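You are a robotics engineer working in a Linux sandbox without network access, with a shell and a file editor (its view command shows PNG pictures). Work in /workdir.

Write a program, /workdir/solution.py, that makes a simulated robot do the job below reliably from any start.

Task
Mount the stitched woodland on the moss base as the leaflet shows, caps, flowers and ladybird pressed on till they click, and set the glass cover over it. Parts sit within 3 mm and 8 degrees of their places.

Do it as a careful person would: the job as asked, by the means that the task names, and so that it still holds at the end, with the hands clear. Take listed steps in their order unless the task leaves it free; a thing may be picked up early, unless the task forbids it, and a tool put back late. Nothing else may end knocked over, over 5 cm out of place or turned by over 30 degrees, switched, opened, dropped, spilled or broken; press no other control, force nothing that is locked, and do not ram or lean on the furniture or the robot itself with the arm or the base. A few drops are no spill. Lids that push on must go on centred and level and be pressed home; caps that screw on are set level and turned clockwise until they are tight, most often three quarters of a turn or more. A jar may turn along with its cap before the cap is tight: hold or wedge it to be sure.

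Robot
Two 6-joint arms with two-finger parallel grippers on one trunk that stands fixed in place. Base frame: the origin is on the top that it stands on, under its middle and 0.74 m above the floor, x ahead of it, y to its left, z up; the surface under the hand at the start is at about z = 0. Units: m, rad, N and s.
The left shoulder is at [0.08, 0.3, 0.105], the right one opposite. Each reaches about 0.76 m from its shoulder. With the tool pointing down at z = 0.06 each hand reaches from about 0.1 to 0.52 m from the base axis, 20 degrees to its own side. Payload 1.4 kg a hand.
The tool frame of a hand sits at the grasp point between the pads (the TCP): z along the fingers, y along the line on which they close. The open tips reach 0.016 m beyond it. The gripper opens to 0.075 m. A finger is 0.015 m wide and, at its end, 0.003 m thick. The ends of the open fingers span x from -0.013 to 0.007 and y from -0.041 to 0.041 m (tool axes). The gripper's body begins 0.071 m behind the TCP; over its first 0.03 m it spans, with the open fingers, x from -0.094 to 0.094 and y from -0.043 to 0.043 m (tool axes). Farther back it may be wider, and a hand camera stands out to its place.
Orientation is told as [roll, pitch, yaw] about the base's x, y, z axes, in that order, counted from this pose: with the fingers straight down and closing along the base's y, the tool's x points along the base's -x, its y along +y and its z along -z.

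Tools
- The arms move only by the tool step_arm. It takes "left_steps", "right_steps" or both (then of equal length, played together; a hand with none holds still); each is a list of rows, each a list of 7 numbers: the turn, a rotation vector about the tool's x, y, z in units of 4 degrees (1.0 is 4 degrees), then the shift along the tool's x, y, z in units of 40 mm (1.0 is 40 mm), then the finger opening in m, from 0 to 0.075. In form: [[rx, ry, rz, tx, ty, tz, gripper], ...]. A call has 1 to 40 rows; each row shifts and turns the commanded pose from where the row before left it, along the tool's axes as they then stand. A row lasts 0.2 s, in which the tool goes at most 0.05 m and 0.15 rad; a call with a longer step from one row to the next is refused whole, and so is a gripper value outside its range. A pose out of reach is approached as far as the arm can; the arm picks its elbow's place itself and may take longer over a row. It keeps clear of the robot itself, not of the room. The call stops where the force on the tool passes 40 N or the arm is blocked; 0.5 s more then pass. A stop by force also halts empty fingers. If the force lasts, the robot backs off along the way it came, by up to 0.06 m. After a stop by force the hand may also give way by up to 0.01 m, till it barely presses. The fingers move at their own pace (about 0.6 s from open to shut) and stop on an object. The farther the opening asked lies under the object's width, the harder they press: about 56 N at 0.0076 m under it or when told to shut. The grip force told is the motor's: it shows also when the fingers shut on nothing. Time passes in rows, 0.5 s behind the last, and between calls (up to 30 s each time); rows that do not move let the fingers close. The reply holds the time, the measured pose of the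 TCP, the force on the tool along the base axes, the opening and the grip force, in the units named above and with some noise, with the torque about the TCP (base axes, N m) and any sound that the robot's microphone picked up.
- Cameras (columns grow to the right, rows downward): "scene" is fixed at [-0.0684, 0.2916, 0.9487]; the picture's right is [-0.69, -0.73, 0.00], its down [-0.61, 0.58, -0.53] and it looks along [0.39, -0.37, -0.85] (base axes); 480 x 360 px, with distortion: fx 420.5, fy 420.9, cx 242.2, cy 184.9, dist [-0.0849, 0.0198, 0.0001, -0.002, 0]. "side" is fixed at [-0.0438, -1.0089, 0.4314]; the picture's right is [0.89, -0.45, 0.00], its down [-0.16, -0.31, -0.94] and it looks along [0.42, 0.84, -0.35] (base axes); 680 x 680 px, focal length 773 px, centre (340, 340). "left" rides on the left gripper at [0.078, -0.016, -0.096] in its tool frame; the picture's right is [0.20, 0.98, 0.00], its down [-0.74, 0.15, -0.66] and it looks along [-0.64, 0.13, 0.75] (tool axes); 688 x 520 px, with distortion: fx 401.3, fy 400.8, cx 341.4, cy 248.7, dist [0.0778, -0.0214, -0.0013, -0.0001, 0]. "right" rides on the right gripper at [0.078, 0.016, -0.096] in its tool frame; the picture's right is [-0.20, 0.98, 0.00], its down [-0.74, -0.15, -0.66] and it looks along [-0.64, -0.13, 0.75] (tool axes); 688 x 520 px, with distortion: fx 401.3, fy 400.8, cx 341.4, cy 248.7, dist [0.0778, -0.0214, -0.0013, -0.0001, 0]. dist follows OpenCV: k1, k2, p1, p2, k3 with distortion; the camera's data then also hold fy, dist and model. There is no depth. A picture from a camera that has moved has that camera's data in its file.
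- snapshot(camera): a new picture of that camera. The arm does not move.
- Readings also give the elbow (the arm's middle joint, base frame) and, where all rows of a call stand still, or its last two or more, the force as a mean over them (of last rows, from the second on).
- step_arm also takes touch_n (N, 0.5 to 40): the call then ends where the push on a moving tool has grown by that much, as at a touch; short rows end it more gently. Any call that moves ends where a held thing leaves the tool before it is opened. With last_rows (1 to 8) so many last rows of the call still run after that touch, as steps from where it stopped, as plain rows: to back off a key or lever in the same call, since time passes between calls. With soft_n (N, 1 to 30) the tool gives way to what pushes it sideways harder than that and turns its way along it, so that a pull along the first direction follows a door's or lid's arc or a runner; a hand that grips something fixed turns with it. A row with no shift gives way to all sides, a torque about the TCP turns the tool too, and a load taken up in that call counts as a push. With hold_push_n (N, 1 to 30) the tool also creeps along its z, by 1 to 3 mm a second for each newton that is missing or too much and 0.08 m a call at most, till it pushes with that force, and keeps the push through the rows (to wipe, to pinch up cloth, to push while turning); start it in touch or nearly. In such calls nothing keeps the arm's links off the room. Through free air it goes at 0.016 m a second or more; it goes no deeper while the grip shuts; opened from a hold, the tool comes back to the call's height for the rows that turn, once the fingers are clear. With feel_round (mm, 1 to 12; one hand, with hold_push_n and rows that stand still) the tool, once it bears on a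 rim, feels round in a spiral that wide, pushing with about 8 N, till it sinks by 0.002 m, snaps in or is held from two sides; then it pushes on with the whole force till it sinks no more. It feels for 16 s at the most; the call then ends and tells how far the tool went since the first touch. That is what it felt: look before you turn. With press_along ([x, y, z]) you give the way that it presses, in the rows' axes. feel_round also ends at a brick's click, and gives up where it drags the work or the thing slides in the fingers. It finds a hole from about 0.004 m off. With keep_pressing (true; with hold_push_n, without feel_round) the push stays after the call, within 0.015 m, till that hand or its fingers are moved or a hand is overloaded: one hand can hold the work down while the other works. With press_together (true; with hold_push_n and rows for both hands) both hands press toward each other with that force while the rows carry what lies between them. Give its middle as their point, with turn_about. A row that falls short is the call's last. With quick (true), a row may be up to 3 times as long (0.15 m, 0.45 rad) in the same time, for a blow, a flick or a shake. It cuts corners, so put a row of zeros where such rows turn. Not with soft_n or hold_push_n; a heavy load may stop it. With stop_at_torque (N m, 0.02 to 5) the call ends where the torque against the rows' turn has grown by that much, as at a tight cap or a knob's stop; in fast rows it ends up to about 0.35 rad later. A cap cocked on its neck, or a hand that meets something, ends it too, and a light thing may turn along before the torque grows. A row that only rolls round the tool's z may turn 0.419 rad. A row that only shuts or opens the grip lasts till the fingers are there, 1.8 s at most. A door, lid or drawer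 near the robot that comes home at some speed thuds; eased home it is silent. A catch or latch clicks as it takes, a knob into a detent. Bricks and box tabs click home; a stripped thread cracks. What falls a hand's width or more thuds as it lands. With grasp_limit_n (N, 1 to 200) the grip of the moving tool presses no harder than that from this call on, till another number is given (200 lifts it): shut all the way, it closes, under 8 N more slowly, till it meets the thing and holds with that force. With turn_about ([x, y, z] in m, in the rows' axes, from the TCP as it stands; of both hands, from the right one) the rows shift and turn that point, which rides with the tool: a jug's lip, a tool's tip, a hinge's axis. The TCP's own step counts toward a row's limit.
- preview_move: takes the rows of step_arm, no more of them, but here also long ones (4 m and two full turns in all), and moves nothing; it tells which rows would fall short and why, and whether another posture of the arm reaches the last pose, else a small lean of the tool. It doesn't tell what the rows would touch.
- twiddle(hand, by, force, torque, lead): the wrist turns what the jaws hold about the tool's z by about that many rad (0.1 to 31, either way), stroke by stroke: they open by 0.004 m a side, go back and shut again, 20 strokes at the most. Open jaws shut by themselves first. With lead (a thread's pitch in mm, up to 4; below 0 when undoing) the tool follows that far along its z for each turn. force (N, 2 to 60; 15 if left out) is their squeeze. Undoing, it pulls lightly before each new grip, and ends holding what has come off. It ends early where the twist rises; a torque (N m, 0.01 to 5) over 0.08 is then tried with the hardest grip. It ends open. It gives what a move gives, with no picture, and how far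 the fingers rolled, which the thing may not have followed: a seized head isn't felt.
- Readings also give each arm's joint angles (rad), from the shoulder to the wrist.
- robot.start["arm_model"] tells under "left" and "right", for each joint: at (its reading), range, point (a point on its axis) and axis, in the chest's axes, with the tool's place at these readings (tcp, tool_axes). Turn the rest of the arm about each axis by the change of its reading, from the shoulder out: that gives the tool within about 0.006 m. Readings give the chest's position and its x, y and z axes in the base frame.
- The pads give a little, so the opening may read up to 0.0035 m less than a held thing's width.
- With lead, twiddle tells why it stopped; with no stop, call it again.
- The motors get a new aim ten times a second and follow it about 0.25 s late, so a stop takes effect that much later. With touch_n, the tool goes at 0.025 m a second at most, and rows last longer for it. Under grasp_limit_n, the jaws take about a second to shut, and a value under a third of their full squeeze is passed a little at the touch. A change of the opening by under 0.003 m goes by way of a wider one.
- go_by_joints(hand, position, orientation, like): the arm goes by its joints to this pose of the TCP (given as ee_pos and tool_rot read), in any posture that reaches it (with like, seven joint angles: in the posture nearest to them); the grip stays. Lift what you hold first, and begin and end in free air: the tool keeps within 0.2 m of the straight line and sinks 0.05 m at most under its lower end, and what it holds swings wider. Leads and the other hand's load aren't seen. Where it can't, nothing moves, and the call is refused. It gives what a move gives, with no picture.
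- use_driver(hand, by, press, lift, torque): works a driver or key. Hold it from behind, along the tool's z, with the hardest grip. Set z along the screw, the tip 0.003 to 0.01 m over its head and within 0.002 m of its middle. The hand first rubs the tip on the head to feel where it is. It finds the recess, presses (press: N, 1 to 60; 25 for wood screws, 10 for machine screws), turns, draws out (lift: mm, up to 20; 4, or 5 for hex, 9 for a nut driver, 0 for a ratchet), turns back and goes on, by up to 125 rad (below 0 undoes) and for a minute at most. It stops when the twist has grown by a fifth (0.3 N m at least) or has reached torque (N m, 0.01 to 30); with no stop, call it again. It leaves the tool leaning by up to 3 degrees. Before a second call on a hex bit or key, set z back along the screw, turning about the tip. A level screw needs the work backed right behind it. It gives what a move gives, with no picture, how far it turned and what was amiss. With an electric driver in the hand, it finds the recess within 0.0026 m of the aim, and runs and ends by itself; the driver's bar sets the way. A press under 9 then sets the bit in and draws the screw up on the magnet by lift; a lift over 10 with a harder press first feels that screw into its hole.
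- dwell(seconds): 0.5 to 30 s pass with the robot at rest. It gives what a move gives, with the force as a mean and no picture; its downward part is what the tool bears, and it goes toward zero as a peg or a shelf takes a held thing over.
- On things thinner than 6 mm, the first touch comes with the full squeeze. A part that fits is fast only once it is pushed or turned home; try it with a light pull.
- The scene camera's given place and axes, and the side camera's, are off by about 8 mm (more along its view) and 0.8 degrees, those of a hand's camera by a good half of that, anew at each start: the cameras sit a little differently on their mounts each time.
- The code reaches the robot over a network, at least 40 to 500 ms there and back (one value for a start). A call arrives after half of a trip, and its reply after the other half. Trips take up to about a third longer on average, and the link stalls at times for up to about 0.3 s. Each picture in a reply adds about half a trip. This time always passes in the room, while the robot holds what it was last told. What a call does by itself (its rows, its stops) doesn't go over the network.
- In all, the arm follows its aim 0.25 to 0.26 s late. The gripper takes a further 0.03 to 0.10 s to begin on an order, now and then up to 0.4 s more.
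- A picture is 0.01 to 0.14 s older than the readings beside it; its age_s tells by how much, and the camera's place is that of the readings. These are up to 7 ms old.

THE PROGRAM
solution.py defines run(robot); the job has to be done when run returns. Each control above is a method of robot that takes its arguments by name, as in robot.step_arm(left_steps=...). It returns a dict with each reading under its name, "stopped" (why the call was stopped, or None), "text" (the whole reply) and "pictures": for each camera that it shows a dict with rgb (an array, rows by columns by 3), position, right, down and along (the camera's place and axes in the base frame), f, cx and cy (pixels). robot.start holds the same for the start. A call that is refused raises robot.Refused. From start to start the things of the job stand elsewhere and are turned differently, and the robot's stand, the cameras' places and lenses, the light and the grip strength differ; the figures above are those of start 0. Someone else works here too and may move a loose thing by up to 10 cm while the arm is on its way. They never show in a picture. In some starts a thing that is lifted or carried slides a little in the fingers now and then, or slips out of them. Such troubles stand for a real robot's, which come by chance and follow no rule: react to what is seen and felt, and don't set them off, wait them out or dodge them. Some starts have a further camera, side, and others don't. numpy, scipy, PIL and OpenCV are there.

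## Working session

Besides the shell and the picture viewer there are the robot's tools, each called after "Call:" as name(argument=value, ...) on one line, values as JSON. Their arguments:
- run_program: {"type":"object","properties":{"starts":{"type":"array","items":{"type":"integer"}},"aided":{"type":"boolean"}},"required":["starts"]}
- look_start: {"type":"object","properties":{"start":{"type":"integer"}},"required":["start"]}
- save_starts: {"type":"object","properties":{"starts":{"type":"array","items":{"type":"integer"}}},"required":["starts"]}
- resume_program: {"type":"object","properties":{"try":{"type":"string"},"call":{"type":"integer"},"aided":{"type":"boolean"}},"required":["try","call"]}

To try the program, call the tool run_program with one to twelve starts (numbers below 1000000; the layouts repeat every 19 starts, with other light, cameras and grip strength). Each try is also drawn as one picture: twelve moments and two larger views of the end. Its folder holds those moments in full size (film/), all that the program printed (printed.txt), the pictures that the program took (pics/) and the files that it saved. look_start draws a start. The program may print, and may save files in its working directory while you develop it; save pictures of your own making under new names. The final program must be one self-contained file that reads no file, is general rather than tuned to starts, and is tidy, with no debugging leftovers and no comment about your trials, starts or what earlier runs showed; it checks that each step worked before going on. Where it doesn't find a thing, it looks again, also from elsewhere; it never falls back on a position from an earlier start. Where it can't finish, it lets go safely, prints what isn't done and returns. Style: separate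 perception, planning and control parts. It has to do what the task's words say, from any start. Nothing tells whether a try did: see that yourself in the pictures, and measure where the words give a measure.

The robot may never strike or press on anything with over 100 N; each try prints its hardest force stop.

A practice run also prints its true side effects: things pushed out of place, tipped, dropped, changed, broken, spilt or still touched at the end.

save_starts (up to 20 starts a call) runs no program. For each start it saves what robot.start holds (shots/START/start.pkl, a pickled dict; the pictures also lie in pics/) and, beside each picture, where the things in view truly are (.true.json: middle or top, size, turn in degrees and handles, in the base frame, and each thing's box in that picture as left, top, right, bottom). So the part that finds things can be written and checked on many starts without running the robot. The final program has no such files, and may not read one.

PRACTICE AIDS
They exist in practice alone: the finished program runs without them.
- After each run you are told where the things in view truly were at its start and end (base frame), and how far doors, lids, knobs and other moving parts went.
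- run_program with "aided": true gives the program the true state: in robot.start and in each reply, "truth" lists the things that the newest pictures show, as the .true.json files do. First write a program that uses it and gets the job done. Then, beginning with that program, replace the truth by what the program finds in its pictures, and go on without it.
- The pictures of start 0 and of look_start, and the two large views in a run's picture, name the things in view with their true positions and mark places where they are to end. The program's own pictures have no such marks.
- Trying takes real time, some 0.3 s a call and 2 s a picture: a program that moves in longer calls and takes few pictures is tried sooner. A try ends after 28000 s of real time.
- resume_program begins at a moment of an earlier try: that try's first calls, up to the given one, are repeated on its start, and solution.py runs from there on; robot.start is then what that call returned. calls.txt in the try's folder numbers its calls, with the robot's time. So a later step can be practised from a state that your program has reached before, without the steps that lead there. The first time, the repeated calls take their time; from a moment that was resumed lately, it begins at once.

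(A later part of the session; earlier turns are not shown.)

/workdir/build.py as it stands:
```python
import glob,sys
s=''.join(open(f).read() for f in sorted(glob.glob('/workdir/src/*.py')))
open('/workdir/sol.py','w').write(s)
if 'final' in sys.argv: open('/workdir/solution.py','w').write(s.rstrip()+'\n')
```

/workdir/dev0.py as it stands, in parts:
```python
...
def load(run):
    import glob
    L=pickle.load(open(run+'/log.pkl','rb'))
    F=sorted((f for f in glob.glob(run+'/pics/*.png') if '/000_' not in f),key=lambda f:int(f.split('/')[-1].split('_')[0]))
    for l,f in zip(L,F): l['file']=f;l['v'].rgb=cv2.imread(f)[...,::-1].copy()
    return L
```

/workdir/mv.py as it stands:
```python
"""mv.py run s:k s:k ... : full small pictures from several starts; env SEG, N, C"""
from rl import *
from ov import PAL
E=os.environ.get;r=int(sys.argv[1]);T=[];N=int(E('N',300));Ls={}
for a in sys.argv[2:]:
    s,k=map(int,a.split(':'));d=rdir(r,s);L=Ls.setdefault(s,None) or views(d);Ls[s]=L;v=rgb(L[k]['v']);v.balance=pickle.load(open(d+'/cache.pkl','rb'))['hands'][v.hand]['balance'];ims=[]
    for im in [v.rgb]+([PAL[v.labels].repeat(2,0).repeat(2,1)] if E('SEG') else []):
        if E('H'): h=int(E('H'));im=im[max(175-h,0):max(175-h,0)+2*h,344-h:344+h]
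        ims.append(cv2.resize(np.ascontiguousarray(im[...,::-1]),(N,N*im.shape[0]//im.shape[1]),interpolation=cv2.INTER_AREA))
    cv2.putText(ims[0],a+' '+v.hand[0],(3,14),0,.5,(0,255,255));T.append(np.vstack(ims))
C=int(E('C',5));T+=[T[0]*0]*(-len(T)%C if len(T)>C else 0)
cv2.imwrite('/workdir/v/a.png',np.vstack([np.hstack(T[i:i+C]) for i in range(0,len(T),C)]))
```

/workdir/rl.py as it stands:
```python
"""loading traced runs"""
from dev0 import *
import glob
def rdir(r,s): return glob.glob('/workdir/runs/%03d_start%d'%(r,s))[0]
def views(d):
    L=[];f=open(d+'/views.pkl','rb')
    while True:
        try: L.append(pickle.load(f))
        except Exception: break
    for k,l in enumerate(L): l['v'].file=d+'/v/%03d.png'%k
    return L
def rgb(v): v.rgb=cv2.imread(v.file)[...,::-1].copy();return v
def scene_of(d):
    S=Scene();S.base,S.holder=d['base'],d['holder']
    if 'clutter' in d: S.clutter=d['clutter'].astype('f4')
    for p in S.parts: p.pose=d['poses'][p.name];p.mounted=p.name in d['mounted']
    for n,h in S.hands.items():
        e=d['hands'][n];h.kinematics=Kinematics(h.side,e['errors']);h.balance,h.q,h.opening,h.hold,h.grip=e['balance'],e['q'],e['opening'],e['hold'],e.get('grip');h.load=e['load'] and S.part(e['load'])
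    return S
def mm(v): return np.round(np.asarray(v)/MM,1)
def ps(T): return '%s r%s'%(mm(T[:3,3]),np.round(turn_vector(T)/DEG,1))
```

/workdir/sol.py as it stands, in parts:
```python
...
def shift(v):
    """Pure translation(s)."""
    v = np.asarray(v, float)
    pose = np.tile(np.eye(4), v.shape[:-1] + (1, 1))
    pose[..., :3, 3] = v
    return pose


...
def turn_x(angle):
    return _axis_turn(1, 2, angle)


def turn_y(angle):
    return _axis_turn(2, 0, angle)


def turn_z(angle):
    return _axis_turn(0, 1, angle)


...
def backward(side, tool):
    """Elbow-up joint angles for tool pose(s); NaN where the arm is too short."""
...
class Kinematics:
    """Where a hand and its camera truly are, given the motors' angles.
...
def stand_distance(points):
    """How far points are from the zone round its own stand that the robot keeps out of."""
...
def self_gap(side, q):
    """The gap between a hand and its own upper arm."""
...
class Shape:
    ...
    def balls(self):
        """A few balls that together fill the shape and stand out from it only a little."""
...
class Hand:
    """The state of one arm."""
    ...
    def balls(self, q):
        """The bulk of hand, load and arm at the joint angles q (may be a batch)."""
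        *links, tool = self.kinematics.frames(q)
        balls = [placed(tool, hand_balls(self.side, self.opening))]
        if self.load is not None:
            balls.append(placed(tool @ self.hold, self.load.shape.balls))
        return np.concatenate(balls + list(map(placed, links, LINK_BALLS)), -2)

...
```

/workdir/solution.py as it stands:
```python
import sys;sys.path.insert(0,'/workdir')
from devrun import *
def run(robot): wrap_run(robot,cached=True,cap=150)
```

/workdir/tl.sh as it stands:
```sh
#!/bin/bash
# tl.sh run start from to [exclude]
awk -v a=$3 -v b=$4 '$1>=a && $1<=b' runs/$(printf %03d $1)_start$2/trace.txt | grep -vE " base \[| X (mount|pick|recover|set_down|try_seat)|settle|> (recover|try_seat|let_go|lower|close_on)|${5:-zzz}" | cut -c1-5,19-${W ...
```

View /workdir/v/a.png

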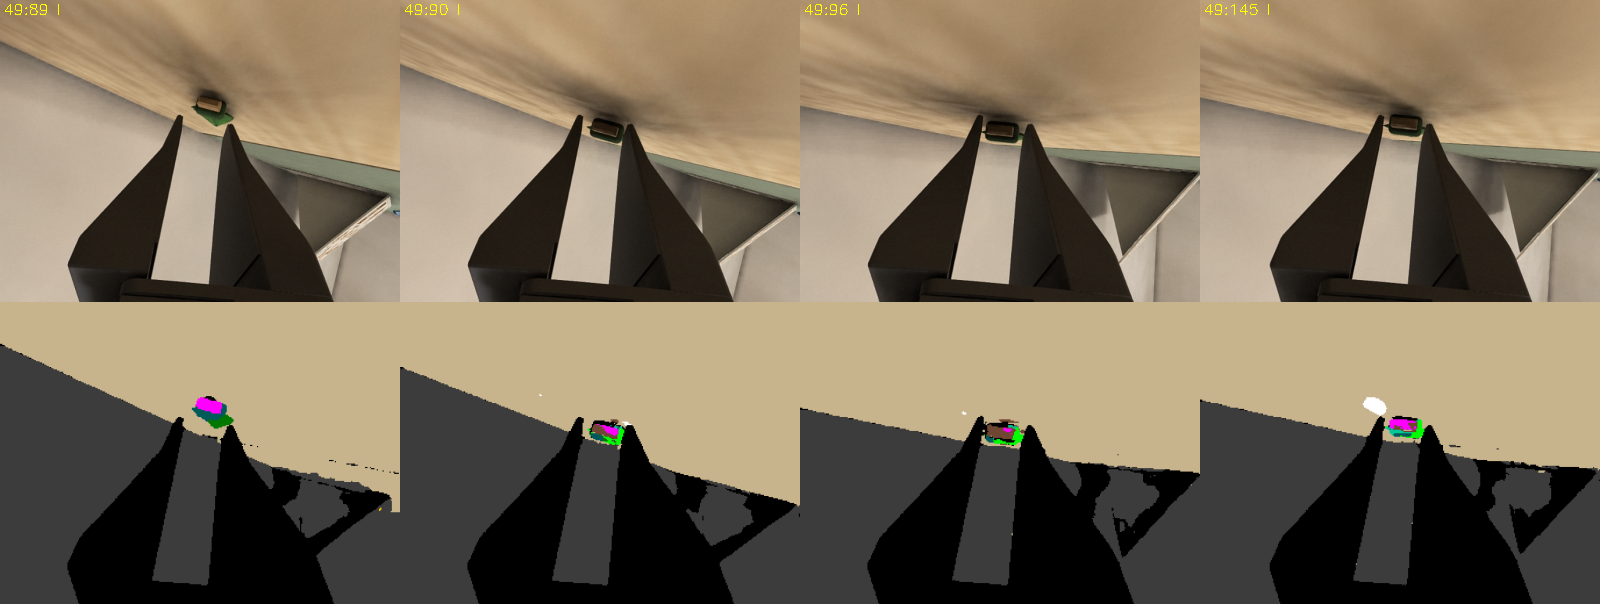

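```bash
cd /workdir && W=170 ./tl.sh 22 49 465 497 | head -50; cat t_inf.py; cat t_push.py; cat t_route.py
```

```text
 465 press 23 F[0.2 -1.3 23.5] w11.5 off [-6.3 -1.8 -6.7] 
 465 = True
 466 relax off [-0.8 -0.7 -0.4]
 468 glide miss [0.2 1.4 -0.9] F[-0.2 1.4 -2.1] w31.5 
 468 seated True tall stem 0.84 [0. -0. -0.] r[0. 0. 0.] T [0.7 -0.6 0.5] tilt 0
 469 look left #143
 469 glance_at_base 
 469 > check_seated 
 469 seated True tall stem 0.93 [0.1 -0.1 -0.1] r[-0.1 -0. -0. ] T [0.7 -0.6 0.5] tilt 0
 469 plan tall fern cost 23.8 left 14/2/-140 pick takers
 469 > pick ('left', 'tall fern', '[586.7 693.4 0.1] r[34.2 111. 107.2]')
 471 travel left [0.61 1.02 0.85 0.47 0.15 -0.08] miss [-0.3 -1.8 2.2]
 472 look left #144
 472 confirm tall fern 0.64 [0.1 1.8 -0.2] r[-0.3 0.2 1.1]
 473 glide miss [5.3 -0.9 11. ] F[0. -0.1 2.6] w23.5 
 475 look left #145
 475 reach_round d [0. 0. 4.6] 0.40
 478 glide miss [0.2 0.1 -1. ] F[7.8 5.4 0.2] w26.0 
 478 X close_on Lost the left hand did not get hold of the tall fern
 478 PRINT Setback: the left hand did not get hold of the tall fern.
 478 > seek ['tall fern']
 479 travel left [0.9 0.7 1.07 0.61 -0.55 -1.72] miss [2.8 -1.8 -4. ]
 480 look left #146
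 481 travel left [0.9 0.61 1.07 0.92 -0.3 -1.15] miss [1.6 -3.3 -5.7]
 482 look left #147
 483 travel left [0.61 0.82 1.17 0.29 0.17 2.01] miss [-2.4 2.6 1.4]
 484 look left #148
 484 = [('tall fern', '[597. 698.4 2.5] r[25.1 117.3 115.1]')]
 484 seated False tall fern 0.79 [457.5 243.4 -71.5] r[-87.9 29.8 -26. ] T tilt 93
 484 plan tall fern cost inf None None 
 484 > clear_way 
 484 plan tall fern cost inf None None 
 484 plan tall fern cost inf None None 
 484 plan tall fern cost inf None None 
 484 plan tall fern cost inf None None 
 484 plan tall fern cost inf None None 
 484 plan tall fern cost inf None None 
 484 plan_aside tall fern cost inf None None 
 484 > slide ('tall fern', 'left', array([18.7, -17.8]))
 487 travel left [0.85 1.19 0.66 0.33 -0.28 -1.31] miss [0.1 -2.1 -3.8]
 488 look left #149
 488 confirm tall fern 0.72 [-0.2 -0.6 -2.7] r[0.6 -0.3 0.1]
 489 glide miss [0.3 0.5 3.1] F[0.3 -0.2 2. ] w0.0 
 490 glide miss [-3. 5.5 -1.2] F[-5.2 -4.5 -0.1] w0.0 
 491 glide miss [0.8 0.7 5.6] F[-1.3 -0.3 -3.3] w0.0 
 491 > seek ['tall fern']
 492 travel left [0.66 0.46 1.2 0.68 -0.08 -2.01] miss [-0.4 3.1 -2.4]
 493 look left #150
 494 travel left [0.81 0.67 0.92 0.94 -0.18 -1.69] miss [1.8 -1.5 2.6]
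 495 look left #151
"""t_inf.py layout:part ... why no pick"""
from t_route import *
for a in sys.argv[1:]:
    n,nm=a.split(':');S=getscene(int(n));p=S.part(nm.replace('_',' '))
    for o in S.parts[:S.parts.index(p)]: o.pose=S.seat(o)
    sh=p.shape;G=grips_of(sh);print(a,p.pose[:3,3].round(3),p.pose[:3,2].round(2),'holder %.0f'%(S.outside_holder(apply(p.pose,sh.corners)).min()/MM))
    for h in S.hands.values():
        sp=Space.at_best(S,h,S.parts[S.parts.index(p):]);out=[];foot=S.ground_distance(apply(p.pose,sh.corners)).min()
        for g in G:
            T=p.pose@sh.spins(True)@g.pose;hs=S.ground_distance(apply(T,finger_corners(g.width+8*MM)));back=np.maximum(foot-hs.min(1),0)/np.maximum(-T[:,2,2],.1);T=T@shift(-Z*back[:,None])
            q=h.kinematics.motors(np.stack([T,T@g.retreat,shift(sh.lift)@T],1));room=joint_room(q).min(1)
            for j in np.flatnonzero((joint_room(q[:,0])>0)&(back<.008)&(T[:,2,2]<.1)):
                qq=q[j][~np.isnan(q[j,:,0])];b=replace(h,opening=g.width+7*MM).balls(qq);gr=S.ground_distance(b[...,:3]+Z*(4*MM-foot))-b[...,3];cl=S.clutter_distance(b[...,:3])-b[...,3];fx=stand_distance(b[...,:3])-b[...,3];sg=self_gap(h.side,qq).min();al=sp.gaps(b,4*MM-foot).min()
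                out.append((min(al,sg,(room[j]-.05)/10,.0066-back[j]),'%s room %.2f/%.2f back %.1f ground %.1f(%d) clutter %.0f(%d) fixed %.0f(%d) self %.0f all %.0f'%(gs(g),joint_room(q[j,0]),room[j],back[j]/MM,gr.min()/MM,gr.min(0).argmin(),cl.min()/MM,cl.min(0).argmin(),fx.min()/MM,fx.min(0).argmin(),sg/MM,al/MM)))
        for o in sorted(out)[::-1][:int(os.environ.get('N',2))]: print('   ',h.name[0],o[1])
from t_route import *
for a in sys.argv[1:]:
    n,nm=a.split(':');S=getscene(int(n));p=S.part(nm.replace('_',' '));rng=np.random.default_rng(0);p.pose=shift(eval(os.environ.get("D","0*Z")))@p.pose
    for o in S.parts[:S.parts.index(p)]: o.pose=S.seat(o)
    for it in range(3):
        t=time.process_time();u=RoutePlanner(S,p,rng).plan_push()
        if u is None: print(a,'none');break
        print(a,u.hand.name,'open %.0f'%(u.opening/MM),'from',p.middle.round(3),'by',((u.spot-p.pose)[:2,3]/MM).round(),'tilt %.0f'%(angle_between(u.start[:3,2],-Z)/DEG),'cpu %.1f'%(time.process_time()-t),end=' ')
        p.pose=u.spot;r=RoutePlanner(S,p,rng).plan();print('-> %.1f'%r.cost,r.grip and gs(r.grip))
        if r.hand: break
from dev0 import *
def getscene(n):
    import glob;fs=glob.glob('/workdir/cache/%d.pkl'%n)+glob.glob('/workdir/runs/014_start%d/cache.pkl'%n)
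    if fs:
        from rl import scene_of
        S=scene_of(pickle.load(open(fs[0],'rb')));S.sought=[]
        for h in S.hands.values(): h.q=mirrored(h.side,PARKED)
        for p,k in zip(S.parts,KIT): p.shape=k.shape
        return S
    d=pickle.load(open('/workdir/tmp/scene%d.pkl'%n,'rb'));S=Scene();S.base=d['base'];S.holder=d['holder'];H=d['H'];H[:25]=0;H=np.minimum(H,leaflet_slope(H>0));H[93:]=.45;S.set_clutter(H)
    for h in SIDES: S.hands[h].kinematics=d['arms'][h];S.hands[h].q=np.array([.7*SIDES[h],-.3,1.35,1.3,0,0])
    for p,k in zip(S.parts,KIT): p.pose=d['poses'].get(p.name);p.shape=k.shape
    S.sought=[];return S
KIT=make_kit()
def gs(g): return '%d/%d/%d'%(g.width/MM,apply(g.pose,Z*.009)[2]/MM+.5,np.round(np.arctan2(g.pose[2,0],-g.pose[2,2])/DEG))
if __name__=='__main__':
  for n in map(int,sys.argv[1:]):
    S=getscene(n);rng=np.random.default_rng(0);t=time.process_time();print(n,end=': ')
    for p in S.parts:
        if p.pose is not None:
            P=RoutePlanner(S,p,rng);r=P.plan()
            if r.cost==np.inf: print('\n ',p.name,'INF',np.array([P.costs(h,x,P.grips).min() for x in(p.pose,S.seat(p)) for h in S.hands.values()]).round(1),p.middle.round(2),'alone %.1f'%RoutePlanner(S,p,rng,S.parts[S.parts.index(p):]).plan().cost,end='; ')
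            elif r.cost>4: print(p.name,r.hand.name[0],'hand' if r.takers else 'set' if r.spot is not None else '',gs(r.grip),'%.1f'%r.cost,end='; ')
        p.pose=S.seat(p)
    print('cpu %.0f'%(time.process_time()-t))
```

```bash
cd /workdir && python3 build.py final && cat t_sk.py; SEG=1 N=260 C=6 H=150 timeout 100 python3 mv.py 22 43:128 43:130 43:132 43:134 43:136 43:140
```

```text
"""t_sk.py run start from to part: replay a search"""
from rl import *
r,s,a,b=map(int,sys.argv[1:5]);d=rdir(r,s);L=views(d);S=scene_of(L[a]['state']);S.clutter=scene_of(pickle.load(open(d+'/cache.pkl','rb'))).clutter
p=S.part(sys.argv[5].replace('_',' '));V=[rgb(l['v']) for l in L[a:b+1]];p.pose=None
print('holder',ps(S.holder))
for sc,pose in sorted(candidate_poses(S,p,V),key=lambda c:-c[0])[:4]:
    print('%.2f'%sc,ps(pose),S.is_taken(p,pose),[round(agreement(S.exposed(p.shape,pose),[v],pose).item(),2) for v in V],mm(S.ground_distance(apply(pose,p.shape.corners)).min()))
```

View /workdir/v/a.png

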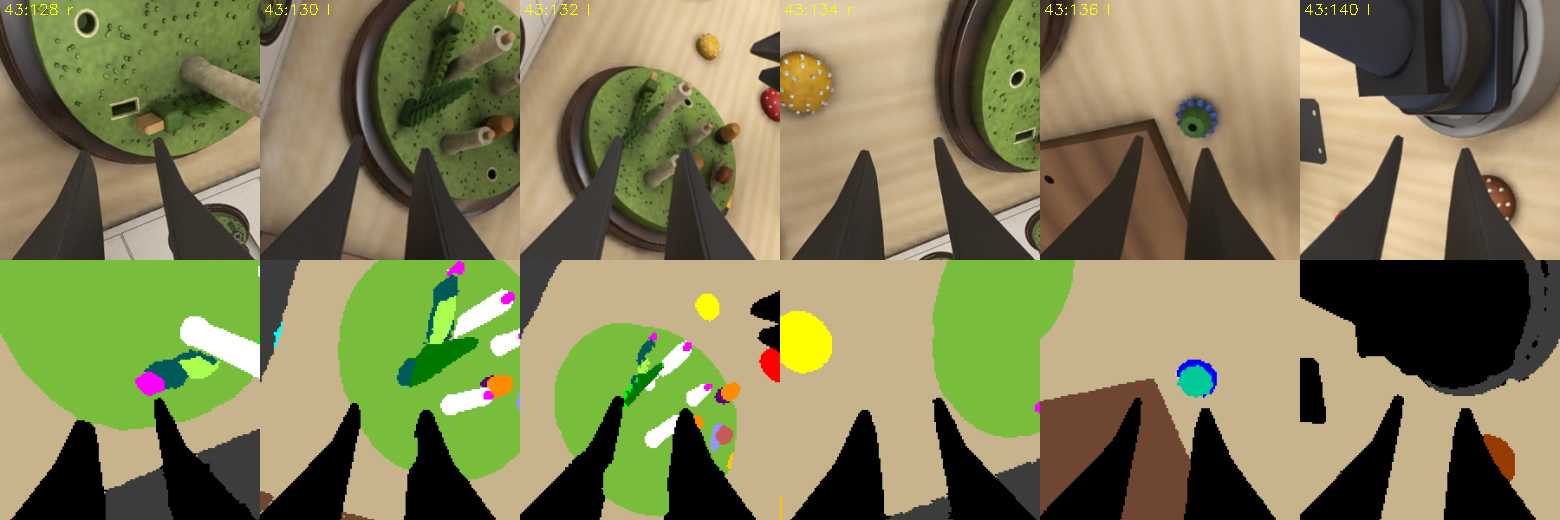

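```bash
cd /workdir && timeout 200 python3 t_sk.py 22 43 128 133 short_fern; python3 - <<'E'
from rl import *
L=views(rdir(22,43))
for k in (128,130,132):
    for t in L[k]['truth']:
        if 'fern' in str(t.get('name','')): print(k,t)
E
cat src/38_segmenter.py | sed -n 1,80p; grep -n "LOOK_ALIKES" -B2 -A8 src/40_views.py | head -80
```

```text
holder [336. 306.   0.] r[  0.  -0. 180.]
0.13 [376.9 -12.5  24.3] r[ 11.7 -24.2 -99.3] False [0.32, 0.35, 0.14, 0.1, 0.05, 0.0] -11.0
0.09 [365.8 -30.4  52. ] r[ 31.5 134.9  98.7] False [0.37, 0.32, 0.13, 0.22, 0.05, 0.0] -8.7
0.05 [362.9  25.6  32.9] r[ 17.6  18.8 110.7] False [0.01, 0.0, 0.53, 0.0, 0.11, 0.0] -2.2
0.04 [364.5 -29.9  25.5] r[   0.3   -0.3 -124.5] False [0.02, 0.02, 0.03, 0.02, 0.06, 0.0] -8.6
128 {'name': 'tall fern', 'centre': [0.378, 0.054, 0.073], 'size': [0.033, 0.012, 0.099], 'yaw': 86.0, 'tilt': 0, 'foot_top_z': [0.023, 0.122]}
128 {'name': 'short fern', 'centre': [0.37, 0.006, 0.05], 'size': [0.033, 0.012, 0.081], 'yaw': -89.0, 'tilt': 92, 'foot_top_z': [0.032, 0.068]}
130 {'name': 'tall fern', 'centre': [0.378, 0.054, 0.073], 'size': [0.033, 0.012, 0.099], 'yaw': 86.0, 'tilt': 0, 'foot_top_z': [0.023, 0.122]}
130 {'name': 'short fern', 'centre': [0.37, 0.006, 0.05], 'size': [0.033, 0.012, 0.081], 'yaw': -89.0, 'tilt': 92, 'foot_top_z': [0.032, 0.068]}
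132 {'name': 'tall fern', 'centre': [0.378, 0.054, 0.073], 'size': [0.033, 0.012, 0.099], 'yaw': 86.0, 'tilt': 0, 'foot_top_z': [0.023, 0.122]}
132 {'name': 'short fern', 'centre': [0.37, 0.006, 0.05], 'size': [0.033, 0.012, 0.081], 'yaw': -89.0, 'tilt': 92, 'foot_top_z': [0.032, 0.068]}
# =============================================================================================
# Perception: a small convolutional network that tells the material at each place of a picture
# =============================================================================================

SEGMENTER_SHAPES = ((9, 12, 24), (1, 96, 32), (9, 32, 32), (1, 128, 48), (9, 48, 48), (9, 48, 48),
                    (1, 192, 40), (9, 40, 40), (9, 40, 40), (1, 40, 48), (9, 48, 48), (9, 48, 32),
                    (9, 32, 32), (9, 32, 24), (9, 24, 32), (1, 32, 24))


@lru_cache
def segmenter_layers():
    """Weights (taps, inputs, outputs) and biases of each layer."""
    stream = io.BytesIO(zlib.decompress(base64.b85decode("".join(SEGMENTER_WEIGHTS.split()))))
    layers = []
    for shape in SEGMENTER_SHAPES:
        scale, bias = np.frombuffer(stream.read(4 * shape[2]), "<f2").astype("f4").reshape(2, -1)
        weights = np.frombuffer(stream.read(np.prod(shape)), np.int8).reshape(shape)
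        layers.append((weights * scale, bias))
    return layers


def colour_balance(pictures):
    """Gains that give the wooden table, which fills most of the pictures, a standard colour."""
    pixels = np.vstack([rgb[::8, ::8].reshape(-1, 3) for rgb in pictures]) + 1.0
    hues, hue = np.log(pixels[:, :2] / pixels[:, 1:]), (0.16, 0.28)
    for reach in (0.15, 0.07, 0.04, 0.04):
        wooden = (norm(hues - hue, axis=1) < reach) & (pixels[:, 0] > 110)
        hue = np.median(hues[wooden], 0)
    return np.float32((180, 153, 117) / np.median(pixels[wooden], 0))


def convolve(image, weights, bias):
    if len(weights) == 1:
        return image @ weights[0] + bias
    windows = sliding_window_view(np.pad(image, ((1, 1), (1, 1), (0, 0))), (3, 3, image.shape[2]))
    result = np.empty(image.shape[:2] + bias.shape, np.float32)
    for row, out in zip(windows, result):
        np.add(row.reshape(len(row), -1) @ weights.reshape(-1, len(bias)), bias, out=out)
    return result


def segment(rgb):
    """The two likeliest materials of each 2x2 block of pixels, and their shares (of 255)."""
    layers = iter(segmenter_layers())

    def layer(image):
        image = convolve(image, *next(layers))
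        return np.maximum(image, 0, out=image)

    def refine(image):
        return np.add(image, layer(image), out=image)

    def halve(image):
        rows, columns = image.shape[0] // 2, image.shape[1] // 2
        return image.reshape(rows, 2, columns, -1).swapaxes(1, 2).reshape(rows, columns, -1)

    def double(image):
        return image.repeat(2, 1).repeat(2, 0)

    height, width = rgb.shape[:2]
    padded = np.pad(rgb, ((0, -height % 16), (0, -width % 16), (0, 0)), "edge").astype(np.float32)
    opponents = np.float32([[0.6, 3, 0], [0.6, -3, 3], [0.6, 0, -3]])
    fine = layer(halve((np.log(padded + 16) - 4.8) @ opponents))
    medium = refine(layer(halve(fine)))
    coarse = refine(refine(layer(halve(medium))))
    coarse += double(layer(refine(refine(layer(halve(coarse))))))
    medium += double(layer(refine(coarse)))
    fine += double(layer(refine(medium)))
    odds = convolve(layer(fine), *next(layers))[:height // 2, :width // 2]
    labels = [odds.argmax(-1, keepdims=True)]
    odds -= np.take_along_axis(odds, labels[0], -1)
    total = np.exp(np.maximum(odds, -30, out=odds), out=odds) @ np.ones((len(MATERIALS), 1), "f4")
    np.put_along_axis(odds, labels[0], 0, -1)
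    labels.append(odds.argmax(-1, keepdims=True))
    shares = [255 / total, 255 / total * np.take_along_axis(odds, labels[1], -1)]
    return np.array(labels, np.uint8)[..., 0], np.rint(shares).astype(np.uint8)[..., 0]


12-
13-
14:LOOK_ALIKES = look_alikes()
15-
16-
17-class View:
18-    """A picture of a hand's camera, with the motors' angles and the camera's estimated pose."""
19-
20-    def __init__(self, hand, picture, opening, balance=None):
21-        self.hand, self.opening, self.rgb, self.balance = hand, opening, picture["rgb"], balance
22-        self.doubt = 0.7             # how far off the pose may be, in pixels
--
92-            at = corner + i + j * columns
93-            weight = abs(1 - i - fine[..., 0]) * abs(1 - j - fine[..., 1])
94:            total = total + weight * (shares[:, at] * LOOK_ALIKES[materials, labels[:, at]]).sum(0)
95-        return total / 255
96-
97-    @cached_property
98-    def blobs(self):
99-        """For each material of the parts, the middles of its patches, in pixels."""
100-        found = {}
101-        for material in range(ROBOT + 1, len(MATERIALS)):
102-            mask = (self.labels == material).astype(np.uint8)
```

```bash
cd /workdir && grep -n "robot's body\|REFUSED" runs/022_start43/trace.txt | head -8 | cut -c1-330; n=$(grep -n "robot's body" runs/022_start43/trace.txt | head -1 | cut -d: -f1); sed -n "$((n-6)),$((n+12))p" runs/022_start43/trace.txt | cut -c1-200; cat cc.py; grep -l "robot's body" runs/0*/trace.txt
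```

```text
756: 510 1170.2   127    !! step_arm None left hand out of reach, approached as far as the arm can: row 9 (row 9: the arm would meet the robot's body; short by 0.008 m and 0.035 rad) | left joints allow a turn about the tool's z of: [0.175, 0.0]
762: 512 1172.3   128   !! step_arm None left hand out of reach, approached as far as the arm can: row 1 (row 1: the arm would meet the robot's body; short by 0.01 m and 0.035 rad) | left joints allow a turn about the tool's z of: [0.0, 0.0]
767: 514 1174.4   128   !! step_arm None left hand out of reach, approached as far as the arm can: row 1 (row 1: the arm would meet the robot's body; short by 0.014 m and 0.052 rad) | left joints allow a turn about the tool's z of: [0.0, 0.0]
772: 516 1176.5   128   !! step_arm None left hand out of reach, approached as far as the arm can: row 1 (row 1: the arm would meet the robot's body; short by 0.011 m and 0.035 rad) | left joints allow a turn about the tool's z of: [0.0, 0.0]
777: 518 1178.6   128   !! step_arm None left hand out of reach, approached as far as the arm can: row 1 (row 1: the arm would meet the robot's body; short by 0.014 m and 0.052 rad) | left joints allow a turn about the tool's z of: [0.0, 0.0]
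782: 520 1180.8   128   !! step_arm None left hand out of reach, approached as far as the arm can: row 1 (row 1: the arm would meet the robot's body; short by 0.015 m and 0.052 rad) | left joints allow a turn about the tool's z of: [0.0, 0.0]
787: 522 1182.8   128   !! step_arm None left hand out of reach, approached as far as the arm can: row 1 (row 1: the arm would meet the robot's body; short by 0.012 m and 0.035 rad) | left joints allow a turn about the tool's z of: [0.0, 0.0]
792: 524 1184.9   128   !! step_arm None left hand out of reach, approached as far as the arm can: row 1 (row 1: the arm would meet the robot's body; short by 0.014 m and 0.052 rad) | left joints allow a turn about the tool's z of: [0.0, 0.0]
 503 1143.3   122    travel right [ 0.56 -0.43  2.09  1.45  0.26 -0.9 ] miss [ 2.  -0.5  1.5]
 504 1143.3   122    look right #168
 505 1148.6   125    travel left [-0.69  0.38  1.17  1.44 -0.16  2.  ] miss [0.9 1.1 2.3]
 506 1148.6   125    look left #169
 507 1156.7   126    travel right [ 1.4  -0.19  1.84  0.77  0.18  1.88] miss [ 1.2 -2.2  0.6]
 508 1156.7   126    look right #170
 510 1170.2   127    !! step_arm None left hand out of reach, approached as far as the arm can: row 9 (row 9: the arm would meet the robot's body; short by 0.008 m and 0.035 rad) | left joints allow a
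 510 1170.2   127    X seek Trouble the left hand fell short of its aim
 510 1170.2   127   X recover Trouble the left hand fell short of its aim
 510 1170.2   127  PRINT Setback: the left hand fell short of its aim.
 510 1170.2   127  > recover the left hand fell short of its aim
 510 1170.2   127  > recover the short fern has not been found
 512 1172.3   128   !! step_arm None left hand out of reach, approached as far as the arm can: row 1 (row 1: the arm would meet the robot's body; short by 0.01 m and 0.035 rad) | left joints allow a t
 512 1172.3   128   X recover Trouble the left hand fell short of its aim
 512 1172.3   128  PRINT Setback: the left hand fell short of its aim.
 512 1172.3   128  > recover the left hand fell short of its aim
 512 1172.3   128  > recover the short fern has not been found
 514 1174.4   128   !! step_arm None left hand out of reach, approached as far as the arm can: row 1 (row 1: the arm would meet the robot's body; short by 0.014 m and 0.052 rad) | left joints allow a 
 514 1174.4   128   X recover Trouble the left hand fell short of its aim
"""cc.py run start from to: raw calls"""
from rl import *
r,s,a,b=map(int,sys.argv[1:5])
for n,k,A,R in pickle.load(open(rdir(r,s)+'/end.pkl','rb'))['calls']:
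    if a<=n<=b:
        h=A.get('hand') or list(A)[0].split('_')[0];rows=A.get(h+'_steps',[[0]*7]);print(n,h[0],len(rows),'g%.0f'%(rows[-1][6]/MM),mm(R[h+'_ee_pos']),'F',R[h+'_contact_force'],'w%.1f'%(R[h+'_width']/MM),R.get('heard') or '',(R['stopped'] or '')[:0])
runs/016_start1/trace.txt
runs/016_start14/trace.txt
runs/016_start3/trace.txt
runs/016_start5/trace.txt
runs/016_start7/trace.txt
runs/019_start35/trace.txt
runs/022_start43/trace.txt
runs/022_start51/trace.txt
```

```bash
cd /workdir && grep -h "out of reach" runs/022_*/trace.txt runs/019_*/trace.txt | cut -c1-190 | awk '{print}' | grep -v "row 1 (row 1: the arm would meet the robot" | head; python3 - <<'E'
from rl import *
np.set_printoptions(precision=3,suppress=True,linewidth=150)
for r,s in ((22,43),(22,51),(19,35),(22,47)):
  first=True
  for n,k,A,R in pickle.load(open(rdir(r,s)+'/end.pkl','rb'))['calls']:
    if "would meet" in R['text'] and first:
        first=False
        h=A.get('hand') or list(A)[0].split('_')[0];side=SIDES[h]
        roll,pitch,yaw=R[h+'_tool_rot'];T=shift(R[h+'_ee_pos'])@turn_z(yaw)@turn_y(pitch)@turn_x(roll)@TOOL_DOWN
        q=backward(side,T);H=Hand(h,Kinematics(side),q,R[h+'_width']);b=H.balls(q);g=stand_distance(b[:,:3])-b[:,3]
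        print(r,s,n,h,q,'self %.3f'%self_gap(side,q),'stand %.3f'%g.min(),b[g.argmin()],g.argmin(),len(b),'tool',T[:3,3],'z',T[:3,2],'top',(b[:,2]+b[:,3]).max(),'minx',(b[:,0]-b[:,3]).min())
        if s==43: print(b[np.argsort(b[:,0]-b[:,3])[:8]])
H=Hand('left',Kinematics(1))
for q in list(SURVEY)+[PARKED,ASIDE]:
    b=H.balls(q);print(q,(b[:,2]+b[:,3]).max().round(2),(b[:,0]-b[:,3])[b[:,2]>.35].min().round(3))
E
```

```text
 510 1170.2   127    !! step_arm None left hand out of reach, approached as far as the arm can: row 9 (row 9: the arm would meet the robot's body; short by 0.008 m and 0.035 rad) | left join
 249  566.4    80   !! step_arm None right hand out of reach, approached as far as the arm can: row 9 (row 9: the arm would meet the other arm; short by 0.008 m and 0.035 rad) | right joints
 250  567.2    80    !! step_arm None right hand out of reach, approached as far as the arm can: row 1 (row 1: the arm would meet the other arm; short by 0.009 m and 0.017 rad) | right joint
 617 1263.9   125    !! step_arm None left hand out of reach, approached as far as the arm can: row 6 (row 6: the arm would meet the robot's body; short by 0.011 m and 0.052 rad) | left join
 249  579.4    69    !! step_arm None right hand out of reach, approached as far as the arm can: row 1 (row 1: joint 4 at its end (1 is at the shoulder); short by 0.014 m and 0.052 rad) | ri
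 250  580.2    69   !! step_arm None right hand out of reach, approached as far as the arm can: row 1 (row 1: joint 4 at its end (1 is at the shoulder); short by 0.015 m and 0.052 rad) | rig
 251  581.1    69   !! step_arm None right hand out of reach, approached as far as the arm can: row 1 (row 1: joint 4 at its end (1 is at the shoulder); short by 0.014 m and 0.052 rad) | rig
 252  582.0    69   !! step_arm None right hand out of reach, approached as far as the arm can: row 1 (row 1: joint 4 at its end (1 is at the shoulder); short by 0.014 m and 0.052 rad) | rig
 253  582.9    69   !! step_arm None right hand out of reach, approached as far as the arm can: row 1 (row 1: joint 4 at its end (1 is at the shoulder); short by 0.014 m and 0.052 rad) | rig
 681 1420.5   120    !! step_arm None right hand out of reach, approached as far as the arm can: row 6 (row 6: the arm would meet the robot's body; short by 0.006 m and 0.017 rad) | right jo
22 43 510 left [-2.254 -0.296  0.952  0.518 -0.127  1.149] self 0.202 stand 0.039 [-0.125  0.058  0.647  0.002] 21 76 tool [-0.1    0.074  0.666] z [-0.676 -0.629  0.384] top 0.7415333581828497 minx -0.14522583796877048
[[-0.13   0.176  0.639  0.015]
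 [-0.119  0.185  0.625  0.018]
 [-0.12   0.152  0.632  0.015]
 [-0.129  0.064  0.65   0.002]
 [-0.128  0.073  0.648  0.003]
 [-0.119  0.134  0.636  0.011]
 [-0.126  0.084  0.646  0.004]
 [-0.124  0.098  0.644  0.005]]
22 51 617 left [-0.127 -0.356  2.336  0.754 -0.208  0.393] self 0.028 stand 0.046 [0.174 0.308 0.128 0.024] 62 76 tool [0.29  0.253 0.073] z [ 0.358 -0.254 -0.898] top 0.43670221869709713 minx -0.06493267646372278
19 35 681 right [ 0.21  -0.346  2.285  0.7    0.118 -0.144] self 0.042 stand 0.061 [ 0.183 -0.269  0.137  0.024] 62 76 tool [ 0.31  -0.233  0.09 ] z [ 0.444  0.215 -0.87 ] top 0.4397036450220912 minx -0.06163252767282165
22 47 249 right [1.366 0.82  1.088 0.454 0.218 0.162] self 0.204 stand 0.010 [0.12  0.255 0.099 0.015] 17 76 tool [0.14  0.295 0.063] z [-0.072  0.716 -0.694] top 0.37081695949524646 minx 0.030699852594514757
[ 0.75 -0.12  1.44  1.45  0.    0.  ] 0.53 -0.002
[ 1.5  -0.12  1.44  1.45  0.    0.  ] 0.53 0.005
[ 1.35  0.03  1.28  1.45 -0.7  -1.65] 0.53 0.012
[ 0.6   0.03  1.28  1.45 -0.7  -1.65] 0.53 0.03
[-0.15  0.03  1.28  1.45 -0.7  -1.65] 0.53 0.035
[-0.9   0.03  1.28  1.45 -0.7  -1.65] 0.53 0.024
[ 0.   -0.12  1.44  1.45  0.    0.  ] 0.53 -0.005
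[-0.75 -0.12  1.44  1.45  0.    0.  ] 0.53 -0.002
[-1.3  -0.08  1.45  1.42  0.85  1.7 ] 0.52 0.005
[-0.55 -0.08  1.45  1.42  0.85  1.7 ] 0.52 0.006
[ 0.2  -0.08  1.45  1.42  0.85  1.7 ] 0.52 0.006
[ 0.95 -0.08  1.45  1.42  0.85  1.7 ] 0.52 0.006
[ 0.8  -0.3   1.35  1.3   0.    0.  ] 0.59 -0.034
[1.5 0.  1.2 1.3 0.  0. ] 0.55 0.007
```

View /workdir/start0/pics/000_side.png

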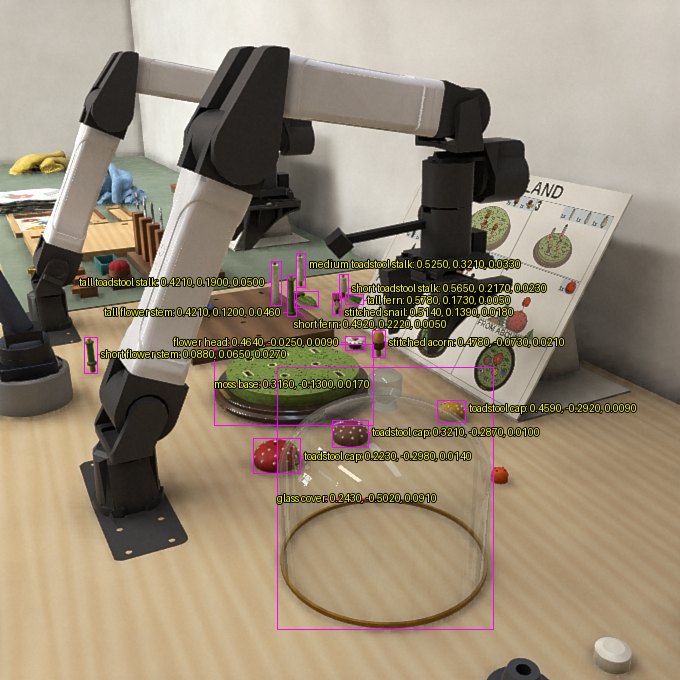

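```bash
cd /workdir && cat t_bias.py t_bias2.py t_td.py t_cs.py; timeout 300 python3 t_td.py 22 | cut -c1-400
```

```text
"""scale bias from check_seated views"""
from rl import *
import collections
if not os.path.exists('tmp/cs_views.pkl'):
    R=[]
    for d in sorted(glob.glob('runs/019_start*')+glob.glob('runs/021_start*')):
        if not os.path.exists(d+'/views.pkl'): continue
        L=views(d);T=open(d+'/trace.txt').read()
        for m in re.finditer(r'look \w+ #(\d+)\n.* base \[.*\n.*\n.*> check_seated.*\n.*seated True (.*?) [01]\.\d\d',T):
            k=int(m.group(1))
            if m.group(2) in('cover','ladybird') or k+1>=len(L): continue
            S=scene_of(L[k]['state']);S.move_base(L[k+1]['state']['base']);p=S.part(m.group(2));v=rgb(L[k]['v']).shed()
            b=S.bearer(p)
            if b: b.pose=S.seat(b)
            R.append((p.name,p.shape.nearest_alike(S.seat(p),p.pose),v,d[-2:]))
    pickle.dump(R,open('tmp/cs_views.pkl','wb'))
R=pickle.load(open('tmp/cs_views.pkl','rb'));S=Scene();D=collections.defaultdict(list)
for n,seat,v,s in R:
    sh=S.part(n).shape.without_foot;pose=fit_pose(sh,[v],seat,CLOSE_AT_HAND)
    if agreement(sh,[v],pose)>.45: D[n if sh.kind in('cap','fern','flower') else sh.kind].append((pose-seat)[2,3]/MM)
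for k,v in D.items(): print(k,len(v),'%.1f +- %.1f'%(np.mean(v),np.std(v)))
"""true height offset at picks vs single-view estimate"""
from rl import *
import collections
if not os.path.exists('tmp/pk_views.pkl'):
  R=[]
  for d in sorted(sum([glob.glob('runs/%03d_start*'%int(r)) for r in sys.argv[1:]],[])):
    if not os.path.exists(d+'/views.pkl'): continue
    L=views(d);want=None;ok=False
    for l in open(d+'/trace.txt').read().splitlines():
        if m:=re.search(r'look \w+ #(\d+)',l): k=int(m.group(1))
        if '> pick' in l: ok=True;kc=None
        if '> hand_over' in l or 'Setback' in l: ok=False
        if m:=re.search(r'confirm.*? \[(.*?)\]',l): cz=float(m.group(1).split()[2]);kc=k
        if m:=re.search(r'reach_round d \[(.*?)\]',l): cz+=float(m.group(1).split()[2])
        if m:=re.search(r"> mount \('\w+', '(.*)'\)",l): want=ok and m.group(1)
        if want and (m:=re.search(r'measure_load.*off \[(.*?)\] T \[(.*?)\]',l)):
            S=scene_of(L[kc]['state']);p=S.part(want);err=float(m.group(1).split()[2])-float(m.group(2).split()[2])
            R.append((want,p.pose,S.exposed(p.shape,p.pose) is p.shape,rgb(L[kc]['v']).shed(),cz-err,d[5:]));want=None
  pickle.dump(R,open('tmp/pk_views.pkl','wb'))
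R=pickle.load(open('tmp/pk_views.pkl','rb'));S=Scene();D=collections.defaultdict(list)
for n,pose,full,v,true,d in R:
    sh=S.part(n).shape;sh=sh if full else sh.without_foot
    D[sh.kind].append([np.clip((fit_pose(sh,[v],pose,CLOSE_AT_HAND*[1,1,z,1,1,1])-pose)[2,3]/MM-true,-9,9) for z in(.01,.3,.5,1)])
for k,v in D.items(): print(k,len(v),np.mean(v,0).round(1),np.std(v,0).round(1),'range',np.min(v,0).round(),np.max(v,0).round())
"""touch-down heights and tries"""
import re,glob,sys
for d in sorted(glob.glob('runs/%03d_start*'%int(sys.argv[1]))):
    try: L=open(d+'/trace.txt').read().splitlines()
    except: continue
    out=[]
    for i,l in enumerate(L):
        m=re.search(r"> mount \('\w+', '(.*)'\)",l)
        if m: out.append(''.join(w[:2] for w in m.group(1).split()))
        if 'correct_by_touch' in l and (m:=re.search(r'off \[.* (\S+) *\]',L[i-1].split(' T ')[0])): out[-1]+='%+.0f'%(float(m.group(1))-12)+'?'*('NOMATCH' in L[i-2])
        if '> try_seat' in l: out[-1]+='|'
    print(d.split('start')[1],' '.join(o for o in out if len(o)>5))
"""agreement in check_seated views"""
from rl import *
from tt import *
rows=[]
for d in sorted(glob.glob('runs/%03d_start*'%int(sys.argv[1]))):
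    if not os.path.exists(d+'/views.pkl'): continue
    L=views(d);T=open(d+'/trace.txt').read()
    for m in re.finditer(r'look \w+ #(\d+)\n(?:.*\n){1,2}.*> check_seated.*\n.*seated \w+ (.*?) [01]\.\d\d',T):
        k=int(m.group(1))
        pass
        S=scene_of(L[k]['state']);S.move_base(L[min(k+1,len(L)-1)]['state']['base']);p=S.part(m.group(2));v=rgb(L[k]['v']);v.doubt=.3;sh=p.shape.without_foot
        seat=p.shape.nearest_alike(S.seat(p),p.pose);pose=fit_pose(sh,[v],seat,ON_PLINTH if p.name=='cover' else IN_SEAT,seat,(4,2,1.5));rows.append((p.shape.kind,agreement(sh,[v],pose),d[-2:],k,apply(pose-seat,p.shape.middle)[2]/MM));L[k]['v']=None
for kind in sorted({r[0] for r in rows}):
    x=sorted(r[1:] for r in rows if r[0]==kind);z=np.array([r[3] for r in x]);print(kind,len(x),'med %.2f z %.1f+-%.1f max %.1f'%(x[len(x)//2][0],z.mean(),z.std(),z.max()),['%.2f %s:%d'%r[:3] for r in x[:8 if kind=='fern' else 4]])
41 inac-1| ouac-1|||| sn+3|||||||| shst+0| mest+0| tast-0| tafe-6| shfe-2| shst-1| tast-1|
42 inac-1| ouac-1| shst+1| mest-0| tast-2| tafe-4||| shfe-5| shst-1| tast-2|
43 inac-2| ouac-1| shst+1| mest-0| tast+0| tafe-6| shfe-9|
44 inac+1| ouac+1| shst-0| mest+6| tast-0| tafe+1| shfe-3| shst+1| tast+4|
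46 inac-2| ouac-2| shst-1| mest-1| tast-1| tafe-3| shfe-1| shst-2| tast-1|
47 inac-1| ouac-1| shst+2| mest+0| tast-0| tafe-7| shfe+2|||| shst-0| tast+2|
48 inac-1| ouac-2| sn+0|||||||| shst+1| mest+1| tast+0| tafe-3| shfe+5| shst-7| tast-0|
49 inac+0| ouac-0| shst+2| mest-1| tast-0| shfe+0| shst+1| tast-0|
50 inac+0| ouac+1| shst+1| mest-0| tast+2| tafe-2| shfe-0| shst-0| tast+0|
51 inac-1| ouac+0| shst+2| mest-0| tast+1| tafe+0| shfe-4||||||| shst-1| tast-1|
52 inac-1| ouac+0| shst+1| mest-1| tast-1| tafe-4| shfe+2||| shst-1| tast-2| whfl|-2|| whfl|-14|||||||| whfl|-15|||||||| whfl|-16|||||||| whfl|-15|||||||| whfl|-14|||||||| whfl|-14|||||||| whfl|-16|||||||| whfl|-16|||||||| whfl|-14|||||||| whfl|-16||||||||
54 inac-1|| ouac-0| shst-0| mest-1| tast-1| tafe-3| shfe-2| shst-2| tast-2|
```

```bash
cd /workdir && for s in 41 48; do echo == $s; awk '/> mount .*snail/{c++} c==1' runs/022_start$s/trace.txt | grep -v "look\|base \[\|settle\|relax\|dip\|glide\|is_stuck\|= False\|try_seat" | head -22 | cut -c19-170; grep "close_on.*snail\|plan snail" runs/022_start$s/trace.txt | cut -c1-120; awk '/> mount .*snail/{c++} c==1' runs/022_start$s/trace.txt | grep look | head -3; done; timeout 200 python3 t_bias.py
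```

```text
== 41
 > mount ('left', 'snail')
  travel left [-0.84  0.51  1.36  1.33 -0.17 -0.88] miss [0.3 1.1 1.3]
  > touch_down 
   glance_at_base off [-0.9  1.2 27.1] 
   measure_load 0.52/0.52 hold [-0.3 -1.6 -0.2] r[-0.   0.1  0. ] off [-0.7  1.1 27.1] T [-3.7  0.8 25.1] tilt 9
   glance_at_base off [-5.4 -0.7 17.2] T [-7.8 -1.  15.1] tilt 9
   measure_load 0.55/0.55 hold [-0.5 -1.5 -0.2] r[-0.   0.1 -0. ] off [-5.5 -0.6 17.2] T [-7.8 -1.  15.1] tilt 9
   glance_at_base off [-4.7  0.7 14.8] T [-6.7  0.9 12.1] tilt 10
   correct_by_touch hold [-2.  -1.2  2.3] r[-0.   0.1 -0. ] off [-5.   1.7 12. ]
   glance_at_base off [-4.2  2.4 16.5] T [-6.7  0.9 17.1] tilt 9
   measure_load 0.52/0.52 hold [-1.9 -1.1  2.3] r[-0.   0.2  0. ] off [-4.4  2.3 16.6] T [-6.7  0.9 17.1] tilt 9
   glance_at_base off [ 0.4  2.4 16.9] T [-1.6  1.7 17.1] tilt 9
   measure_load 0.53/0.53 hold [-1.8 -1.   2.3] r[-0.   0.2  0. ] off [ 0.3  2.3 16.9] T [-1.6  1.7 17.1] tilt 9
   press 13 F[ 0.8 -0.9 16.5] w20.2 off [0.  0.7 8.3] 
   glance_at_base off [-0.4 -0.4 11. ] T [-1.8 -1.3 11.1] tilt 10
   glance_at_base off [ 0.4  0.3 15.9] T [-1.7 -0.3 16.1] tilt 10
   measure_load 0.50/0.50 hold [-1.9 -1.2  2.3] r[-0.   0.2  0. ] off [ 0.6  0.3 15.9] T [-1.7 -0.3 16.1] tilt 10
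   press 13 F[ 0.9 -1.  15.5] w20.2 off [ 1.  -0.   8.1] 
   glance_at_base off [ 0.3 -0.2 10.9] T [-1.7 -0.3 11.1] tilt 11
   glance_at_base off [ 1.   0.4 15.6] T [-0.7 -0.4 16.1] tilt 10
   measure_load 0.51/0.51 hold [-2.  -1.1  2.3] r[-0.1  0.3  0. ] off [ 0.9  0.5 15.6] T [-0.7 -0.4 16.1] tilt 10
   press 13 F[ 0.3 -0.2 15.6] w20.2 off [0.6 2.4 9.5] 
 187  407.3    55  plan snail cost 6.2 left 19/26/10 pick 
 191  420.5    55   > close_on ('left', 'snail', '19/26/10')
 195  425.6    55  plan snail cost 1.9 left 19/26/10 
 302  604.2    65  plan snail cost 1.4 left 13/25/0 pick 
 306  615.3    66   > close_on ('left', 'snail', '13/25/0')
 310  620.1    66  plan snail cost 0.9 left 13/25/0 
 197  433.2    55    look left #66
 199  435.7    56    look left #67
 207  448.2    56    look left #68
== 48
 > mount ('left', 'snail')
  travel right [-0.8  -0.3   1.35  1.3  -0.   -0.  ] miss [ 1.9 -1.1  0. ]
  travel left [-1.29  0.65  1.12  1.25  0.16  1.84] miss [ 0.2  1.5 -3.7]
  > touch_down 
   glance_at_base off [-2.7 -2.5 23.4] 
   measure_load 0.45/0.45 hold [-4.3  2.3  0.7] r[-0.   0.2 -0. ] off [-2.3 -3.3 23.3] T [-5.8 -2.1 24.1] tilt 15
   glance_at_base off [ 4.5 -0.6 18.1] T [ 1.3  0.5 19.1] tilt 15
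   measure_load 0.42/0.42 hold [-4.4  2.5  0.7] r[-0.   0.2 -0. ] off [ 4.6 -0.7 18. ] T [ 1.3  0.5 19.1] tilt 15
   glance_at_base off [ 5.  -1.2 12.3] T [ 2.3 -0.5 13.1] tilt 16
   correct_by_touch hold [-4.6  2.5  1. ] r[-0.   0.2 -0. ] off [ 5.1 -1.3 12. ]
   glance_at_base off [ 5.6 -1.2 15.2] T [ 2.3 -0.5 16.1] tilt 15
   measure_load 0.43/0.43 hold [-4.6  2.5  1. ] r[-0.   0.3  0. ] off [ 5.6 -1.1 15.2] T [ 2.3 -0.5 16.1] tilt 15
   glance_at_base off [-0.7  0.8 15.4] T [-3.6  1.8 16.1] tilt 15
   measure_load 0.47/0.47 hold [-4.5  2.5  1. ] r[-0.   0.3  0. ] off [-0.7  1.  15.5] T [-3.6  1.8 16.1] tilt 15
   press 13 F[-1.   1.  14.8] w20.5 off [-0.4 -2.4  7.8] 
   glance_at_base off [-1.5  1.  11.9] T [-4.6  1.8 13.1] tilt 16
   glance_at_base off [-0.8  1.2 16.8] T [-3.6  1.8 18.1] tilt 16
   measure_load 0.46/0.46 hold [-4.4  2.5  1. ] r[-0.   0.4  0. ] off [-0.8  1.3 16.8] T [-3.6  1.8 18.1] tilt 16
   press 13 F[-0.6  2.1 14.7] w20.5 off [-0.8 -2.7  7.7] 
   glance_at_base off [-1.1 -0.  12. ] T [-3.7  0.8 13.1] tilt 17
   glance_at_base off [-0.4  0.2 16.9] T [-3.7  0.8 18.1] tilt 17
   measure_load 0.44/0.44 hold [-4.4  2.5  1. ] r[-0.   0.4  0. ] off [-0.4  0.1 16.9] T [-3.7  0.8 18.1] tilt 17
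 154  323.8    50  plan snail cost 10.4 left 19/26/10 pick 
 158  334.2    50   > close_on ('left', 'snail', '19/26/10')
 161  337.2    50  plan snail cost 1.7 left 19/27/10 
 282  536.8    63  plan snail cost 9.4 right 14/1/80 pick takers
 288  556.3    63   > close_on ('right', 'snail', '14/1/80')
 291  559.6    64  plan snail cost 6.9 right 14/3/80 takers
 298  587.5    65   > close_on ('left', 'snail', '13/25/-10')
 304  592.9    66  plan snail cost 1.7 left 13/26/-10 
 165  356.1    51    look left #56
 167  358.2    51    look left #57
 173  366.7    51    look left #58
acorn 24 0.7 +- 0.6
snail 12 0.8 +- 0.7
stalk 35 0.0 +- 0.6
tall fern 11 -1.8 +- 0.8
stem 25 -0.5 +- 0.7
yellow cap 12 -0.8 +- 0.5
white flower 12 1.7 +- 2.0
brown cap 12 -1.2 +- 0.8
blue flower 11 0.0 +- 0.9
red cap 10 -2.0 +- 0.5
short fern 7 -0.8 +- 0.7
```

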